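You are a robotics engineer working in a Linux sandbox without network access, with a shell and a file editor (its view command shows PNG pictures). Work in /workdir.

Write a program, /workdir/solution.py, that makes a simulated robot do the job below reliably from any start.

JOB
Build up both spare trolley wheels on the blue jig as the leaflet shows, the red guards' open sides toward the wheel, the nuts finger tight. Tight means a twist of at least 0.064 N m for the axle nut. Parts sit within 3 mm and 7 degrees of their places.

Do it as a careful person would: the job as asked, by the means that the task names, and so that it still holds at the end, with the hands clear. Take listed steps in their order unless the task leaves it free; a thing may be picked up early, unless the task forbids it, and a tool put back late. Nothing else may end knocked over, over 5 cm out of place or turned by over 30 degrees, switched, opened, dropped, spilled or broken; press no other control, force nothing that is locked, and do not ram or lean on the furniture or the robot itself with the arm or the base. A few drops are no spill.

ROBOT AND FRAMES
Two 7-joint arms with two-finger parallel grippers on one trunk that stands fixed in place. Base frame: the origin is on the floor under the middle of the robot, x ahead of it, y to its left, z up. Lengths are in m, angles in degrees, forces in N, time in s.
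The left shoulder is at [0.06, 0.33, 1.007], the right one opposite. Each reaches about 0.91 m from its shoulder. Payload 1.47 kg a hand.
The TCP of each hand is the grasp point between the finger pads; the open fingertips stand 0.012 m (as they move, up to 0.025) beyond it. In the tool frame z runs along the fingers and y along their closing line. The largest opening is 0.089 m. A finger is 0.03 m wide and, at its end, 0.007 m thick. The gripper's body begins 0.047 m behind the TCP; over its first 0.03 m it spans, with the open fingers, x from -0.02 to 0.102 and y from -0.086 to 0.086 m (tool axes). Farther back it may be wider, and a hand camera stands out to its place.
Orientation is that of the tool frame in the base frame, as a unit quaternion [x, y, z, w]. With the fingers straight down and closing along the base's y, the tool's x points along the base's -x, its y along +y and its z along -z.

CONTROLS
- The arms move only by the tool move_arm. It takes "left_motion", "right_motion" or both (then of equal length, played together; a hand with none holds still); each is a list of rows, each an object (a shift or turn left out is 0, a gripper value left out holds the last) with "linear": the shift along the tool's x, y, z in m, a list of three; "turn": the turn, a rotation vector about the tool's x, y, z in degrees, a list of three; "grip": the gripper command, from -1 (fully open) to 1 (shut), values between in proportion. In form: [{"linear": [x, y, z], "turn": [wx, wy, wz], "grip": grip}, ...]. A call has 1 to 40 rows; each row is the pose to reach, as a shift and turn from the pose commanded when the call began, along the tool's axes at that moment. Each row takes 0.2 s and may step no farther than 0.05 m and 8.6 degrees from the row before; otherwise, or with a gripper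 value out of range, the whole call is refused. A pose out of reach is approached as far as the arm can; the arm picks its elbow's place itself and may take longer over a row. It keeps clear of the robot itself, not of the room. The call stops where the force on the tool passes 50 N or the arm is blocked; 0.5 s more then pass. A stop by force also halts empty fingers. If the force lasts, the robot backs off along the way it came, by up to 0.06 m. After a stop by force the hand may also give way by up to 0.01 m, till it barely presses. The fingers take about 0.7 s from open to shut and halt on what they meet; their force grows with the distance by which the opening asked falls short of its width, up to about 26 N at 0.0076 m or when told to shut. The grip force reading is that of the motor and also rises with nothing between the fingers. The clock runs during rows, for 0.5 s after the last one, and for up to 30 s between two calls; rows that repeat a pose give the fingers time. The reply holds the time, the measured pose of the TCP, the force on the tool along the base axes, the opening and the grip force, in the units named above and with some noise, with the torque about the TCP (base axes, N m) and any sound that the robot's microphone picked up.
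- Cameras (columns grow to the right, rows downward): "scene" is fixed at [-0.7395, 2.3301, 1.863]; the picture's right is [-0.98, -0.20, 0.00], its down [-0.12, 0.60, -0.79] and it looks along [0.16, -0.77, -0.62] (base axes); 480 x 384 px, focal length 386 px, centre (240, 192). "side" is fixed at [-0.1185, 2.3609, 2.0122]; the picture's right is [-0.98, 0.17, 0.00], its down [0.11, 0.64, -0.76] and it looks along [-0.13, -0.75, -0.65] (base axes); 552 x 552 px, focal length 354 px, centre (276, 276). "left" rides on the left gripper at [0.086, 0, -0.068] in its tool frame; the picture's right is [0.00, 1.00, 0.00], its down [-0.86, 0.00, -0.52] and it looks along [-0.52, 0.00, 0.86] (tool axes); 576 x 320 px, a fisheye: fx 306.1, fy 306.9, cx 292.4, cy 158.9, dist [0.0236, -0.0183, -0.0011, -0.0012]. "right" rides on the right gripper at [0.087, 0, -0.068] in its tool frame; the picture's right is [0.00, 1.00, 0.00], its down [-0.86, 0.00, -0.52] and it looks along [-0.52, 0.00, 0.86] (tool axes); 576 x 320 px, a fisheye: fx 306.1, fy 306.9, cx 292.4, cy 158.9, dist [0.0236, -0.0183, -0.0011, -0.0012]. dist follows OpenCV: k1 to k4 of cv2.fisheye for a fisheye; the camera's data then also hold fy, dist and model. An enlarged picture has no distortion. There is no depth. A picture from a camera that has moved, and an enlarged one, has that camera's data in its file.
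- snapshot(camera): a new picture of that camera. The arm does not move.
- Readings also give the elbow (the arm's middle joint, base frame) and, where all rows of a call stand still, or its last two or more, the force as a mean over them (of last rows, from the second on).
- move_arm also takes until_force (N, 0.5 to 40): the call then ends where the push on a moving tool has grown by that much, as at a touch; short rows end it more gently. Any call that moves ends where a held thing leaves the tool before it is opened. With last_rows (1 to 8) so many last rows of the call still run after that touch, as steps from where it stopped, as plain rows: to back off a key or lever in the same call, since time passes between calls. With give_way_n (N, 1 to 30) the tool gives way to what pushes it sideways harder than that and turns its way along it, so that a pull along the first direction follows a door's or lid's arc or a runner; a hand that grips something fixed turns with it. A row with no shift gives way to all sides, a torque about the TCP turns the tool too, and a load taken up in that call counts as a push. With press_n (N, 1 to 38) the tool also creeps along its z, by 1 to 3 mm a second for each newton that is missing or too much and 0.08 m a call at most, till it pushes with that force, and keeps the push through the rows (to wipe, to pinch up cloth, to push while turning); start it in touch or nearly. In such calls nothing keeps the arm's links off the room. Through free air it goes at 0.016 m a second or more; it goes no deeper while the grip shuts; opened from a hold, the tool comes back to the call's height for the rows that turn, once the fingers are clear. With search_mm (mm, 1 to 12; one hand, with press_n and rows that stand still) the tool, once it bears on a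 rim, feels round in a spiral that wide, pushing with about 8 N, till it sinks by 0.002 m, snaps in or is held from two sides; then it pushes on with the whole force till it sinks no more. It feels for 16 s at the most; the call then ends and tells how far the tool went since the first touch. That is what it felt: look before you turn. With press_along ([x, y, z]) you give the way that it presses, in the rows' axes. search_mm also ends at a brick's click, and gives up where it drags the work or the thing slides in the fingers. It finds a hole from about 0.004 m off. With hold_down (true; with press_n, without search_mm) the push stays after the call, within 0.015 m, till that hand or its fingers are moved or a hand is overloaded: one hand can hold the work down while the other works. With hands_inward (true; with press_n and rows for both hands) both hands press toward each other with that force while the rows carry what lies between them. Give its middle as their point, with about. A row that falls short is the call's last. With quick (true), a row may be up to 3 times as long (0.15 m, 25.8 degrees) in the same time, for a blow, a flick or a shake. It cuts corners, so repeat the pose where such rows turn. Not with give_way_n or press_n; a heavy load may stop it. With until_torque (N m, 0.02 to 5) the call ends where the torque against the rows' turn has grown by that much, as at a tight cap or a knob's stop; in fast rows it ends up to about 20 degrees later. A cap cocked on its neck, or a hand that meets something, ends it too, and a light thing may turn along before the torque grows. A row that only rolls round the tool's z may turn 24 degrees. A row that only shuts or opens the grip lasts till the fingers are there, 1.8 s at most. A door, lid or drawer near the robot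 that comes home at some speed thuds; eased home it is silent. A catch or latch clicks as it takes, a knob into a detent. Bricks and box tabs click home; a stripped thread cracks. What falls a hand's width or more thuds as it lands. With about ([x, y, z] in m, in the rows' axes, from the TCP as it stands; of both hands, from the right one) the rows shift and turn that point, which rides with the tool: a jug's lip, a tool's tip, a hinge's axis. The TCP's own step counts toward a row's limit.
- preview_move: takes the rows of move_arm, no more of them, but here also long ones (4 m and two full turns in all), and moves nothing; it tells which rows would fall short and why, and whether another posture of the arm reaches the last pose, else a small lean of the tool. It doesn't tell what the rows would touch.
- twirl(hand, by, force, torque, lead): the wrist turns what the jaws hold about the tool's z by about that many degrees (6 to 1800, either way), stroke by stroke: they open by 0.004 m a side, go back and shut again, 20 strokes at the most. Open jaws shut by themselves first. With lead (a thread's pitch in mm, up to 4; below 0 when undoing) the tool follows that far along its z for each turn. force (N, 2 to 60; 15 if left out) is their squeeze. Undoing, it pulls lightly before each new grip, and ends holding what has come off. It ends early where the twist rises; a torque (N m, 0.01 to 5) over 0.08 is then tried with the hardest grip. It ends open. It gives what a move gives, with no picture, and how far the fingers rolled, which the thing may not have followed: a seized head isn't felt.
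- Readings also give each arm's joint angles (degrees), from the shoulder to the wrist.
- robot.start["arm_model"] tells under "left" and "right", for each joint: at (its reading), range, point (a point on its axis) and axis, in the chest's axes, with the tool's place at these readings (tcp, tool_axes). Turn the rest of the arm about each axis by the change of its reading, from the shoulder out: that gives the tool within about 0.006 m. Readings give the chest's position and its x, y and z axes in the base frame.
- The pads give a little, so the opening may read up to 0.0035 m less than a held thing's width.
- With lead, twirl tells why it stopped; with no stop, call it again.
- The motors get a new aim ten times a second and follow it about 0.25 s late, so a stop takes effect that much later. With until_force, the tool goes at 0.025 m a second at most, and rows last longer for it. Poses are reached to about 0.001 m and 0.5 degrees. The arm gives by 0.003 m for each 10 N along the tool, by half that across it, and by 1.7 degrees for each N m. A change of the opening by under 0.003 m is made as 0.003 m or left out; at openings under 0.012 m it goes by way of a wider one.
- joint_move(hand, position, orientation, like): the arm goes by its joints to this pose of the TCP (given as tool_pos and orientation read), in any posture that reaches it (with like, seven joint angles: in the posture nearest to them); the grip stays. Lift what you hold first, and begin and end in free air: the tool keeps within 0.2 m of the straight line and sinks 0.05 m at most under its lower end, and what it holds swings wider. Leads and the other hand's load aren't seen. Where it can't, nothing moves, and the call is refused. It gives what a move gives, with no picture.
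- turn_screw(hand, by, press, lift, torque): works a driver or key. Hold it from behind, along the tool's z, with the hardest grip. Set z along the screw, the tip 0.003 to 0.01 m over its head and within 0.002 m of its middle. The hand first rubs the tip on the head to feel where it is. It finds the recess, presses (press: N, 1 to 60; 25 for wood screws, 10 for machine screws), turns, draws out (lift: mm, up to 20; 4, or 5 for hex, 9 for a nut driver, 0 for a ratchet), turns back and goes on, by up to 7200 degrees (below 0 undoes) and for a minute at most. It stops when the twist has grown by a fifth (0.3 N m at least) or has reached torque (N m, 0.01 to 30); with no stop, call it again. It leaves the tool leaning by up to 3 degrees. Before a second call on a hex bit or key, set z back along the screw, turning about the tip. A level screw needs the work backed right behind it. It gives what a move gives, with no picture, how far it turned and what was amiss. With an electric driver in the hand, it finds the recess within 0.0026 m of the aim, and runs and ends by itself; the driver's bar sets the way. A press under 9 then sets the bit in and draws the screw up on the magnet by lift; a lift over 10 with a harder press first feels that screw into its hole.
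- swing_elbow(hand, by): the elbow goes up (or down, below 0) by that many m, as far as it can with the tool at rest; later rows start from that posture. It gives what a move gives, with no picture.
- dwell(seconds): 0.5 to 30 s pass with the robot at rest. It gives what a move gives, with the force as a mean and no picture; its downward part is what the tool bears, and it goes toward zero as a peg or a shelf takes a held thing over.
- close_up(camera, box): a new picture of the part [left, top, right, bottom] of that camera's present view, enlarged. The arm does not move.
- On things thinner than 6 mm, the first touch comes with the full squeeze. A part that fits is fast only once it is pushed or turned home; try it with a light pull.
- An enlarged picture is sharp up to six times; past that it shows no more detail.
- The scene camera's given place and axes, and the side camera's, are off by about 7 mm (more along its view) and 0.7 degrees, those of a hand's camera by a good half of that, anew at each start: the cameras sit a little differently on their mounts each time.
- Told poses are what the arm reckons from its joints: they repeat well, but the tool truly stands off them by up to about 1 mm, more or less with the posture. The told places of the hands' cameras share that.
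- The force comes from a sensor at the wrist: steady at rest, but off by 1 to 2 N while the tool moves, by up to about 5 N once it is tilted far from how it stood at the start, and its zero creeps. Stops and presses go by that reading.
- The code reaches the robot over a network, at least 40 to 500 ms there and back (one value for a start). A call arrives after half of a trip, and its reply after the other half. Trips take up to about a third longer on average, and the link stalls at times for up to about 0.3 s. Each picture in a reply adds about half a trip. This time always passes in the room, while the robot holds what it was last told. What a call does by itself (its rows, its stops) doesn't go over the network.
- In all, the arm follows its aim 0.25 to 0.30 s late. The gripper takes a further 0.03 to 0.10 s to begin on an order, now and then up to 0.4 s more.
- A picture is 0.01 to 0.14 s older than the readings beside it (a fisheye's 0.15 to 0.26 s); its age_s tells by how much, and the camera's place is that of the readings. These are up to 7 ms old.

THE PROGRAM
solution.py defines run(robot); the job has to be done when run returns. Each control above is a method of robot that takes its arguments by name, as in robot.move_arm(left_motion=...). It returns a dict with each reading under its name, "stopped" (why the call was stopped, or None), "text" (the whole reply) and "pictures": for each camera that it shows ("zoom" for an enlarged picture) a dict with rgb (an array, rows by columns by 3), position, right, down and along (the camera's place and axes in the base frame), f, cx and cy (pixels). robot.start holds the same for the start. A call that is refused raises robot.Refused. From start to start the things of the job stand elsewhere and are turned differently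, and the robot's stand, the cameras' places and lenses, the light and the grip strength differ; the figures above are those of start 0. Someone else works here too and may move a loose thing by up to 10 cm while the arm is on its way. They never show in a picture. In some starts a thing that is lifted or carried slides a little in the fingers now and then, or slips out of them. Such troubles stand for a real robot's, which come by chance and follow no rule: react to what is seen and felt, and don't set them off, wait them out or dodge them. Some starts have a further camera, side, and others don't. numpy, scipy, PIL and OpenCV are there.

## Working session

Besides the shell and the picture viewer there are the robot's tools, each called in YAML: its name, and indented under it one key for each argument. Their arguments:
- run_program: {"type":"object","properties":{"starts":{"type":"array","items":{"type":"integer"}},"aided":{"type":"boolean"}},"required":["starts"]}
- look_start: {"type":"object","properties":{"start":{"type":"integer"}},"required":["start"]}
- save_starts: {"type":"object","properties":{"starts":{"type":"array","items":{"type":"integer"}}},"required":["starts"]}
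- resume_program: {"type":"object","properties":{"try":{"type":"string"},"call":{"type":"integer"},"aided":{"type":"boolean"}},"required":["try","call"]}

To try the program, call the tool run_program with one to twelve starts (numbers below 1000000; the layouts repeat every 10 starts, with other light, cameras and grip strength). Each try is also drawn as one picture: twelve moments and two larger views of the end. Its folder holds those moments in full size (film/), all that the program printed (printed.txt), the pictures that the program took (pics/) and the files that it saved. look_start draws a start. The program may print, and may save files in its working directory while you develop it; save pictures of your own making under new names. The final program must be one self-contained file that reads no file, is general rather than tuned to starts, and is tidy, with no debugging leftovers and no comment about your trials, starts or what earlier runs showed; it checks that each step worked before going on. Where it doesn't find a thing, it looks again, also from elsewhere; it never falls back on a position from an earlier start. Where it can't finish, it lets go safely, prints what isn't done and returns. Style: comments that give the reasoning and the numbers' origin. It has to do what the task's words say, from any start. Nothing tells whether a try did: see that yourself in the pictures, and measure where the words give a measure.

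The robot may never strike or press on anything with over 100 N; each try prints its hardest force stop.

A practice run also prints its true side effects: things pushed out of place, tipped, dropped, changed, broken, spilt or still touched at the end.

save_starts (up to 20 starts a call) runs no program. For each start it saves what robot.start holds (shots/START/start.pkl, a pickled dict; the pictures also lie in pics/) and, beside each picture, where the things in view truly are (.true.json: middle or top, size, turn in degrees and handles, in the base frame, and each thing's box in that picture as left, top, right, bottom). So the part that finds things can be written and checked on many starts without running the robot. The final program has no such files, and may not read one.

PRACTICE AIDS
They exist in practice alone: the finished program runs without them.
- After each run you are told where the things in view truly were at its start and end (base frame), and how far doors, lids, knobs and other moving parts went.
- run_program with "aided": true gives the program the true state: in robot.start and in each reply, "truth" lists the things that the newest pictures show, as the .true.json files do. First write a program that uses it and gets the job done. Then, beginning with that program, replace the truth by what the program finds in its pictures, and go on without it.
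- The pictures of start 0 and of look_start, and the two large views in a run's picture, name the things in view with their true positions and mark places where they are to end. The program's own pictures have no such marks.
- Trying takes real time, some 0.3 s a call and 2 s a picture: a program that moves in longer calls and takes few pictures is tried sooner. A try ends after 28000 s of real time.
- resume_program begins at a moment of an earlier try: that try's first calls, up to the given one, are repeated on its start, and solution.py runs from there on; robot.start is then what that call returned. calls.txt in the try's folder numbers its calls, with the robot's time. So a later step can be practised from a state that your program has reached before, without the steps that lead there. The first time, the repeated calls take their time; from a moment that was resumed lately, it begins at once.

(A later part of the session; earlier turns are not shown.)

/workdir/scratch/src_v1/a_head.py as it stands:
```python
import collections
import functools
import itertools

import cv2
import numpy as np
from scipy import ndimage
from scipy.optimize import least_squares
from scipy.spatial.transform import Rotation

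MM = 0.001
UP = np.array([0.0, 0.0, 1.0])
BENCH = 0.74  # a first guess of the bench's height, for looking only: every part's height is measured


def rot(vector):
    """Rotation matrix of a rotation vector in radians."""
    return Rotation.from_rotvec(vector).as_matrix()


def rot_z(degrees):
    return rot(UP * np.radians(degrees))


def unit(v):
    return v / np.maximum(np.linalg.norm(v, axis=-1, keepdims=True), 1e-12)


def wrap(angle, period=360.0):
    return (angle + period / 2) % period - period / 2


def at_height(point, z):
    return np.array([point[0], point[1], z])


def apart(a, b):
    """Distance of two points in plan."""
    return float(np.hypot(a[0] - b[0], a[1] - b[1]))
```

```bash
cd /workdir; ls; cat build.sh; wc -l src/*.py 2>/dev/null || wc -l *.py
```

```text
__pycache__
build.sh
pics
runs
scratch
shots
solution.py
src
start0
#!/bin/bash
# ./build.sh -> final; ./build.sh dev -> with logging; ./build.sh scratch/xN.py -> experiment.  Lines ending in "# DEV" are dropped from the final.
cd /workdir
if [ "$1" = dev ]; then cat src/*.py scratch/dev.py > solution.py
elif [ -n "$1" ]; then cat src/*.py $1 scratch/dev.py > solution.py
else cat src/*.py | grep -v '# DEV$' > solution.py; fi
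python3 -m py_compile solution.py
   45 src/a_head.py
  343 src/b_view.py
   32 src/c_shapes.py
  294 src/d_arm.py
  138 src/e_plan.py
  329 src/g_job.py
 1181 total
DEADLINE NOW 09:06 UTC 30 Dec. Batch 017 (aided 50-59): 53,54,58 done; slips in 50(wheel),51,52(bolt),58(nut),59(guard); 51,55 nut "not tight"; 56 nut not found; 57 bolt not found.
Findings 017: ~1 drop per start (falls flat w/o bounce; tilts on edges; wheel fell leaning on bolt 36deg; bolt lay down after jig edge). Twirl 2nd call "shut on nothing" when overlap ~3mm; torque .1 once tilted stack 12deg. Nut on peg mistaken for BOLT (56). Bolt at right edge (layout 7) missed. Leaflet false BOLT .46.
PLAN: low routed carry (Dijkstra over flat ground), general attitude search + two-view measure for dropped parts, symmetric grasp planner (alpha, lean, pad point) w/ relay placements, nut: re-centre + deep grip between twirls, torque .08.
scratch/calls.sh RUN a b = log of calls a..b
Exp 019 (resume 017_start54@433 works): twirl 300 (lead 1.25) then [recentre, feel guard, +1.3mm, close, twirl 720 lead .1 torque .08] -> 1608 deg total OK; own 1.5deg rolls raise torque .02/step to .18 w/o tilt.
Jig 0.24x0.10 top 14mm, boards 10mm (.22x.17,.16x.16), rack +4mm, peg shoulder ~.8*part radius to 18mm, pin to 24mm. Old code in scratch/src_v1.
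```

```bash
cd /workdir; cat src/a_head.py src/b_view.py src/c_shapes.py
```

```text
import collections
import functools
import itertools

import cv2
import numpy as np
from scipy import ndimage, sparse
from scipy.optimize import least_squares
from scipy.sparse.csgraph import dijkstra
from scipy.spatial.transform import Rotation

MM = 0.001
UP = np.array([0.0, 0.0, 1.0])
BENCH = 0.74  # a first guess of the bench's height, for looking only: every part's height is measured


def rot(vector):
    """Rotation matrix of a rotation vector in radians."""
    return Rotation.from_rotvec(vector).as_matrix()


def rot_z(degrees):
    return rot(UP * np.radians(degrees))


def unit(v):
    return v / np.maximum(np.linalg.norm(v, axis=-1, keepdims=True), 1e-12)


def wrap(angle, period=360.0):
    return (angle + period / 2) % period - period / 2


def at_height(point, z):
    return np.array([point[0], point[1], z])


def apart(a, b):
    """Distance in plan of two points, or of many from one."""
    return np.hypot(a[..., 0] - b[0], a[..., 1] - b[1])


def grid(x, y, z):
    return np.array(list(itertools.product(x, y, z)))


# ---------------------------------------------------------------- pictures

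MAP_BORDER = 260  # pixels: the farthest that an outline is shifted over a picture
SURE, LIKELY = 0.45, 0.35  # a part that is there shows 50 to 95 % of its edges; clutter bears out some 30 %


class View:
    """A picture with its camera's place and axes (columns: right, down, along)."""

    def __init__(self, picture, place, axes, blind=()):
        self.rgb = picture["rgb"]
        self.focal = np.array([picture["f"], picture.get("fy", picture["f"])])
        self.centre = np.array([picture["cx"], picture["cy"]])
        self.dist = picture.get("dist")
        self.place, self.axes = place, axes
        self.blind = blind  # boxes (centre, axes, half sizes) that hide things: the fingers

    def _bend(self, angle):
        return 1 + sum(k * angle ** (2 * i + 2) for i, k in enumerate(self.dist))

    def project(self, points):
        q = (np.asarray(points) - self.place) @ self.axes
        if self.dist is None:
            return q[..., :2] / np.maximum(q[..., 2:], 1e-6) * self.focal + self.centre
        off_axis = np.maximum(np.hypot(q[..., 0], q[..., 1]), 1e-12)
        angle = np.minimum(np.arctan2(off_axis, q[..., 2]), 1.4)
        return q[..., :2] * (angle * self._bend(angle) / off_axis)[..., None] * self.focal + self.centre

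    def rays(self, pixels):
        m = (np.asarray(pixels, float) - self.centre) / self.focal
        depth = np.ones(m.shape[:-1])
        if self.dist is not None:
            bent = angle = np.maximum(np.linalg.norm(m, axis=-1), 1e-9)
            for _ in range(8):
                angle = bent / self._bend(angle)
            depth = bent / np.tan(angle)
        return unit(np.concatenate([m, depth[..., None]], -1)) @ self.axes.T

    def on_level(self, pixels, z):
        d = self.rays(pixels)
        return self.place + d * ((z - self.place[2]) / d[..., 2:])

    def shows(self, points, margin=3):
        """Which points lie in the picture and are not behind a finger."""
        uv = self.project(points)
        seen = ((uv > margin) & (uv < np.array(self.rgb.shape[1::-1]) - 1 - margin)).all(-1)
        for centre, axes, half in self.blind:
            eye, d = (self.place - centre) @ axes, (points - self.place) @ axes
            d = np.where(abs(d) < 1e-9, 1e-9, d)
            a, b = (-half - eye) / d, (half - eye) / d
            enter, leave = np.minimum(a, b).max(-1), np.maximum(a, b).min(-1)
            seen &= ~((enter < leave) & (enter < 1) & (leave > 0))
        return seen

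    def scale_at(self, point):
        """Pixels to the metre."""
        return self.focal[0] / np.linalg.norm(point - self.place)

    def shrunk(self, point, scale):
        """The same view with no more than this scale at point: coarse guesses match coarse pictures."""
        size = np.array(self.rgb.shape[1::-1])
        small = np.rint(size * min(1.0, scale / self.scale_at(point))).astype(int)
        (f, fy), (cx, cy) = self.focal * small / size, (self.centre + 0.5) * small / size - 0.5
        rgb = cv2.resize(self.rgb, small.tolist(), interpolation=cv2.INTER_AREA)
        return View(dict(rgb=rgb, f=f, fy=fy, cx=cx, cy=cy), self.place, self.axes, self.blind)

    def blurred_slopes(self, blur):
        """Colour gradients along columns and rows, in units of the picture's grain.

        The square root evens out the contrast of dark and bright parts."""
        tone = cv2.GaussianBlur(np.sqrt(self.rgb.astype(np.float32) + 4), (0, 0), blur)
        du, dv = (cv2.Sobel(tone, -1, a, 1 - a) / 8 for a in (1, 0))
        grain = np.median(np.sqrt((du ** 2 + dv ** 2).sum(-1))) + 0.003
        return du / grain, dv / grain

    def slopes(self):
        return self.blurred_slopes(1.0)

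    def edge_maps(self):
        """For each of 12 directions, how clearly an edge crosses it at each pixel (0 to 1)."""
        du, dv = self.blurred_slopes(1.5)
        uu, uv, vv = (du * du).sum(-1), (du * dv).sum(-1), (dv * dv).sum(-1)
        power = uu + vv + 1e-9
        weight = np.sqrt(power) / (np.sqrt(power) + 4.0)
        shares = [(uu * np.cos(a) ** 2 + uv * np.sin(2 * a) + vv * np.sin(a) ** 2) / power
                  for a in np.arange(12) * np.pi / 12]
        return [np.pad((weight * share ** 3).astype(np.float32), MAP_BORDER) for share in shares]


def pick_pixels(image, uv):
    """Interpolated picture values at an array of pixel places."""
    flat = uv.reshape(-1, 2)
    planes = np.moveaxis(np.atleast_3d(image), -1, 0)
    values = [ndimage.map_coordinates(p, flat.T[::-1], order=1, mode="nearest") for p in planes]
    return np.stack(values, -1).reshape(uv.shape[:-1] + (-1,))


# ---------------------------------------------------------------- edge models

def hex_radius(x, y):
    """Half the width across flats of the hexagon through (x, y); its flats face the x axis."""
    return np.maximum(abs(x), abs(x) * 0.5 + abs(y) * np.sqrt(0.75))


class Shape:
    """A part as its edges, in mm about its own z axis, from its foot.

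    Each body is a closed outline of (radius, height) corners.  A third entry "hex" makes that
    corner a hexagon of this half width across flats; "plain" marks a corner that shows no edge."""

    def __init__(self, *bodies):
        self.bodies = [[(c[0] * MM, c[1] * MM, c[2] if len(c) > 2 else "round") for c in b] for b in bodies]
        self.radius = max(c[0] for b in self.bodies for c in b)
        self.height = max(c[1] for b in self.bodies for c in b)
        self.size = max(2 * self.radius, self.height)
        self.six_sided = any(c[2] == "hex" for b in self.bodies for c in b)
        across = np.linspace(-1, 1, 14) * self.radius
        box = grid(across, across, np.linspace(0.04, 0.96, 9) * self.height)
        self.filling = box[self.contains(box)]
        self.hull = np.array([rot_z(angle) @ [self.radius, 0, z] for angle in range(0, 360, 15) for z in (0, self.height)])

    def contains(self, p):
        radii = {False: np.hypot(p[..., 0], p[..., 1]), True: hex_radius(p[..., 0], p[..., 1])}
        z, solid = p[..., 2], False
        for body in self.bodies:
            odd = np.zeros(z.shape, bool)  # crossings of the outline on the way outward
            for (r0, z0, k0), (r1, z1, k1) in zip(body, body[1:] + body[:1]):
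                if z0 != z1:
                    wall = r0 + (z - z0) * (r1 - r0) / (z1 - z0)
                    odd ^= ((z0 > z) != (z1 > z)) & (radii[k0 == k1 == "hex"] < wall)
            solid = solid | odd
        return solid

    def edges(self, eye, pitch):
        """Points and directions, every pitch or so, of the edges in sight from eye."""
        runs = []

        def line(a, b):
            n = int(np.linalg.norm(b - a) / pitch) + 1
            runs.append((a + (b - a) * ((np.arange(n) + 0.5) / n)[:, None], np.tile(unit(b - a), (n, 1))))

        def around(r, z, angle):
            return np.stack([r * np.cos(angle), r * np.sin(angle), np.full_like(angle, z)], -1)

        corners = np.radians(np.arange(30.0, 391.0, 60.0))
        for body in self.bodies:
            for (r, z, kind), (r1, z1, kind1) in zip(body, body[1:] + body[:1]):
                if kind == "hex":
                    ring = around(r / np.sqrt(0.75), z, corners)
                    for a, b in zip(ring, ring[1:]):
                        line(a, b)
                        if kind1 == "hex" and z1 != z:
                            line(a, at_height(a, z1))
                elif kind == "round" and r > 0:
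                    angle = np.linspace(0, 2 * np.pi, int(2 * np.pi * r / pitch) + 6, endpoint=False)
                    runs.append((around(r, z, angle), around(1.0, 0.0, angle + np.pi / 2)))
                if "hex" not in (kind, kind1) and r == r1 > 0 and z1 > z and np.hypot(*eye[:2]) > r:
                    grazing = np.arctan2(eye[1], eye[0]) + np.arccos(r / np.hypot(*eye[:2])) * np.array([-1, 1])
                    for a in around(r, z, grazing):
                        line(a, at_height(a, z1))
        points, tangents = (np.concatenate(x) for x in zip(*runs))
        steps = np.geomspace(0.2 * MM, 2 * self.radius + self.height, 40)
        hidden = self.contains(points[:, None] + unit(eye - points)[:, None] * steps[:, None]).any(1)
        return points[~hidden], tangents[~hidden]


def outline(view, shape, place, axes, gap=5.0):
    """The shape's edges that the view shows, gap pixels apart: own points and picture normals."""
    points, tangents = shape.edges((view.place - place) @ axes, gap / view.scale_at(place))
    keep = view.shows(points @ axes.T + place)
    points, tangents = points[keep], tangents[keep]
    along = unit(view.project((points + 1e-5 * tangents) @ axes.T + place) - view.project(points @ axes.T + place))
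    return points, along[:, ::-1] * [1, -1]


def score_map(view, guess, reach):
    """How well the outline of a guess lies on edges when it is shifted by whole pixels, up to reach (m)."""
    points, normals = outline(view, guess.shape, guess.place, guess.axes)
    span, maps = min(int(reach * view.scale_at(guess.place)) + 2, MAP_BORDER), view.edge_maps
    score = np.zeros((2 * span + 1, 2 * span + 1), np.float32)
    uv = np.rint(view.project(guess.carry(points))).astype(int) + MAP_BORDER - span
    ways = np.rint(np.arctan2(normals[:, 1], normals[:, 0]) / np.pi * len(maps)).astype(int) % len(maps)
    for (u, v), way in zip(uv, ways):
        score += maps[way][v:v + len(score), u:u + len(score)]
    return score / max(len(uv), 24)


def slide_over(view, guess, reach):
    """Shift a guess sideways by up to reach (m); the best score and the guess moved there."""
    score = score_map(view, guess, reach)
    shift = np.array(np.unravel_index(score.argmax(), score.shape))[::-1] - len(score) // 2
    return score.max(), guess.moved(view.on_level(view.project(guess.middle) + shift, guess.middle[2]) - guess.middle)


def nearest_edges(view, uv, normals, span):
    """The picture's edge within span pixels along each normal: its offset and clearness (0 to 1)."""
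    t = np.arange(-span - 0.5, span + 0.51, 0.5)
    du, dv = (pick_pixels(g, uv[:, None] + normals[:, None] * t[:, None]) for g in view.slopes)
    nu, nv = normals[:, None, :1], normals[:, None, 1:]
    across, along = np.linalg.norm(du * nu + dv * nv, axis=-1), np.linalg.norm(dv * nu - du * nv, axis=-1)
    mid = across[:, 1:-1]
    peak = (mid >= across[:, :-2]) & (mid > across[:, 2:]) & (along[:, 1:-1] < 0.5 * mid)
    clear = peak * mid ** 2 / (mid ** 2 + 4.0 ** 2)
    rows, k = np.arange(len(uv)), (clear * np.exp(-(t[1:-1] / span) ** 2)).argmax(1)
    a, b, c = (across[rows, k + i] for i in range(3))
    return t[k + 1] + 0.25 * np.clip((a - c) / np.minimum(a - 2 * b + c, -1e-9), -2, 2), clear[rows, k]


class Fit:
    """Where a shape is: its foot and its axes, and the share and number of its edge points that were seen."""

    def __init__(self, shape, place, axes=np.eye(3), support=0.0, evidence=0.0):
        self.shape, self.place, self.axes, self.support, self.evidence = shape, place, axes, support, evidence

    @property
    def yaw(self):
        return float(np.degrees(np.arctan2(self.axes[1, 0], self.axes[0, 0])))

    @property
    def tilt(self):
        return float(np.degrees(np.arccos(np.clip(self.axes[2, 2], -1, 1))))

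    @property
    def middle(self):
        return self.place + self.axes[:, 2] * self.shape.height / 2

    @property
    def top(self):
        return self.place + self.axes[:, 2] * self.shape.height

    def carry(self, points):
        """Points given in the shape's own frame, in the base frame."""
        return points @ self.axes.T + self.place

    def contains(self, points):
        return self.shape.contains((points - self.place) @ self.axes)

    def moved(self, shift=0.0, turn=np.eye(3)):
        """The same shifted, and turned about its middle."""
        return self.out_of(self.middle - turn @ self.middle + shift, turn)

    def out_of(self, place, axes):
        """From the frame with this place and axes to the base frame."""
        return Fit(self.shape, place + axes @ self.place, axes @ self.axes, self.support, self.evidence)

    def into(self, place, axes):
        return self.out_of(-axes.T @ place, axes.T)


def refine(views, guess, slack, start=None):
    """Draw a shape's edges onto those of the pictures, beginning at the place start.

    The result is held to the guess within the slack: sideways and in height (m), and in tilt (degrees)."""
    shape, tilt = guess.shape, np.radians(slack[2])
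    slack = np.array([slack[0], slack[0], slack[1], tilt, tilt, float(shape.six_sided)]) + 1e-9
    x, support = np.r_[np.zeros(3) if start is None else start - guess.place, np.zeros(3)], 0.0

    def pose(x):
        return guess.place + x[:3], guess.axes @ rot(x[3:])

    def pixels(view, points, x):
        place, axes = pose(x)
        return view.project(points @ axes.T + place)

    for span in (4, 3, 2, 2):
        slopes, offsets, clears = [], [], []
        for view in views:
            points, normals = outline(view, shape, *pose(x), gap=3.0)
            if len(points):
                uv = pixels(view, points, x)
                offset, clear = nearest_edges(view, uv, normals, span)
                slopes.append(np.stack([((pixels(view, points, x + d) - uv) * normals).sum(1) / 1e-6
                                        for d in np.eye(6) * 1e-6], 1))
                offsets.append(offset)
                clears.append(clear)
        if sum(map(len, offsets)) < 12:
            return Fit(shape, guess.place, guess.axes)
        slope, offset, clear = np.concatenate(slopes), np.concatenate(offsets), np.concatenate(clears)
        miss = np.zeros_like(offset)
        for _ in range(6):
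            # Errors of neighbouring points go together, so all of them count as some 30 of half a pixel.
            weight = clear / (1 + (miss / (0.3 * span)) ** 2) ** 2 * 120 / len(offset)
            step = np.linalg.solve((slope.T * weight) @ slope + np.diag(slack ** -2.0),
                                   slope.T @ (weight * offset) - x / slack ** 2)
            miss = offset - slope @ step
        x, support = x + step, float(np.mean(clear * (abs(miss) < 1.0)))
    return Fit(shape, *pose(x), support, support * len(offset))


def locate(view, guesses, reach, slack):
    """Find a shape in one picture within reach (m) of one of these guesses; the three likeliest are refined."""
    trials = sorted((slide_over(view, guess, reach) + (guess,) for guess in guesses), key=lambda trial: -trial[0])
    fits = [refine([view], guess, slack, slide_over(view, shifted, min(reach, 2 * MM))[1].place)
            for score, shifted, guess in trials[:3] if score > 0.2]
    return max(fits, key=lambda fit: fit.support, default=Fit(guesses[0].shape, guesses[0].place, guesses[0].axes))


def variants(fit, rises=(0,), spins=(0,), along=UP):
    """Guesses round a fit: raised by so many mm (moving in the direction along), and spun by so many degrees."""
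    return [fit.moved(along / along[2] * rise * MM, rot(fit.axes[:, 2] * np.radians(spin)))
            for rise in rises for spin in (spins if fit.shape.six_sided else (0,))]


def attitudes(fit, most, step, spins=(0,)):
    """Guesses round a fit: tilted to all sides by up to most degrees, step apart, and spun."""
    tilts = [rot(fit.axes @ rot_z(side)[:, 1] * np.radians(tilt)) for tilt in range(0, most + 1, step)
             for side in np.linspace(0, 360, int(360 * np.sin(np.radians(tilt)) / step) + 1, endpoint=False)]
    return [spun.moved(turn=tilt) for spun in variants(fit, spins=spins) for tilt in tilts]


def match_pair(views, guesses, reach, rise):
    """Shift each guess by up to reach sideways and rise in height till it suits both views; best first.

    Each good place in the first picture is a line of sight, which is followed through the second."""
    matches = []
    for guess in guesses:
        first, second = (score_map(view, guess, reach + rise / 2) for view in views)
        peaks = np.argwhere((first == cv2.dilate(first, np.ones((7, 7)))) & (first > 0.15))
        peaks = peaks[np.argsort(-first[tuple(peaks.T)])[:8]]
        spots = views[0].on_level(views[0].project(guess.middle) + peaks[:, None, ::-1] - len(first) // 2,
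                                  guess.middle[2] + np.linspace(-rise, rise, 33)[:, None])
        u, v = np.rint(views[1].project(spots) - views[1].project(guess.middle)).astype(int).T + len(second) // 2
        scores = first[tuple(peaks.T)] * cv2.dilate(second, np.ones((3, 3)))[v.clip(0, len(second) - 1),
                                                                             u.clip(0, len(second) - 1)]
        matches += [(line.max(), guess, places[line.argmax()]) for line, places in zip(scores.T, spots)]
    return (guess.moved(middle - guess.middle) for _, guess, middle in sorted(matches, key=lambda match: -match[0]))


def settle_pair(views, rough):
    """The exact pose near a rough one.  Its support is that of the single views, which a joint fit
    would understate: the cameras' places disagree by a pixel or two."""
    size, fits = rough.shape.size, []
    small = [view.shrunk(rough.middle, 70 / size) for view in views]
    large = [view.shrunk(rough.middle, 160 / size) for view in views]
    guesses = attitudes(rough, 18, 6, range(0, 60, 15))
    for guess in itertools.islice(match_pair(small, guesses, 0.002 + size / 15, 0.003 + size / 15), 4):
        fit = refine(large, refine(small, guess, (0.003, 0.005, 8)), (0.002, 0.003, 6))
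        fit.support = np.mean([refine([view], fit, (0.0005, 0.0005, 0)).support for view in large])
        fits.append(fit)
    return max(fits, key=lambda fit: fit.support, default=rough)

# ---------------------------------------------------------------- the parts
# Sizes in mm, measured in enlarged pictures from several sides (M8 bolt, 608 bearing).

def turned_over(body, height):
    return [(c[0], height - c[1]) + tuple(c[2:]) for c in reversed(body)]


_GUARD = [(4.2, 0.6), (4.8, 0), (25, 0), (26, 1), (26, 9), (23.75, 9), (23.75, 2), (7, 2), (7, 3), (4.8, 3),
          (4.2, 2.4)]
_WHEEL_TOP = [(45, 19.5), (42, 24, "plain"), (35, 24), (32, 24), (32, 15), (14.5, 15), (14.5, 24), (12.15, 24),
              (11.2, 23), (11.2, 17), (7.3, 17), (6.5, 16.2)]
_TIP = [(4, 39.9), (3, 42.2), (0, 42.2)]

BOLT = Shape([(0, 0), (6.5, 0, "hex"), (6.5, 4.9, "hex"), (0, 4.9)], [(0, 4.9), (4, 4.9, "plain"), (4, 28)] + _TIP)
BOLT_END = Shape([(0, 35.5), (4, 35.5, "plain")] + _TIP)
GUARD_UP = Shape(_GUARD)
GUARD_DOWN = Shape(turned_over(_GUARD, 9))
BEARING = Shape([(4.2, 0, "plain"), (11, 0, "plain"), (11, 6.5), (10.5, 7), (9.9, 7), (9.4, 6.5), (6.2, 6.5),
                 (5.7, 7), (4.7, 7), (4.2, 6.5)])
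SPACER = Shape([(4.2, 0, "plain"), (6.2, 0.3), (6.2, 9.5), (5.7, 10), (4.7, 10), (4.2, 9.4)])
NUT = Shape([(4.25, 0, "plain"), (6.5, 0, "hex"), (6.5, 6.4, "hex"), (4.25, 6.4)])
WHEEL = Shape([(6.5, 0, "plain"), (42, 0, "plain"), (45, 4.5)] + _WHEEL_TOP)
SOCKET = Shape([(0, 0), (15.93, 0, "plain"), (15.93, 9.5), (15.43, 10), (6.7, 10, "hex"), (6.7, 5, "plain"), (0, 5)])
PARTS = WHEEL, GUARD_UP, GUARD_DOWN, BEARING, BOLT, SPACER, NUT


@functools.lru_cache
def peg_for(shape):
    """A board's peg: a shoulder a little narrower than its part, and a pin."""
    shoulder = min(0.85 * shape.radius / MM, 20)
    return Shape([(0, 0), (shoulder, 0), (shoulder, 8), (3, 8), (3, 14), (0, 14)])
```

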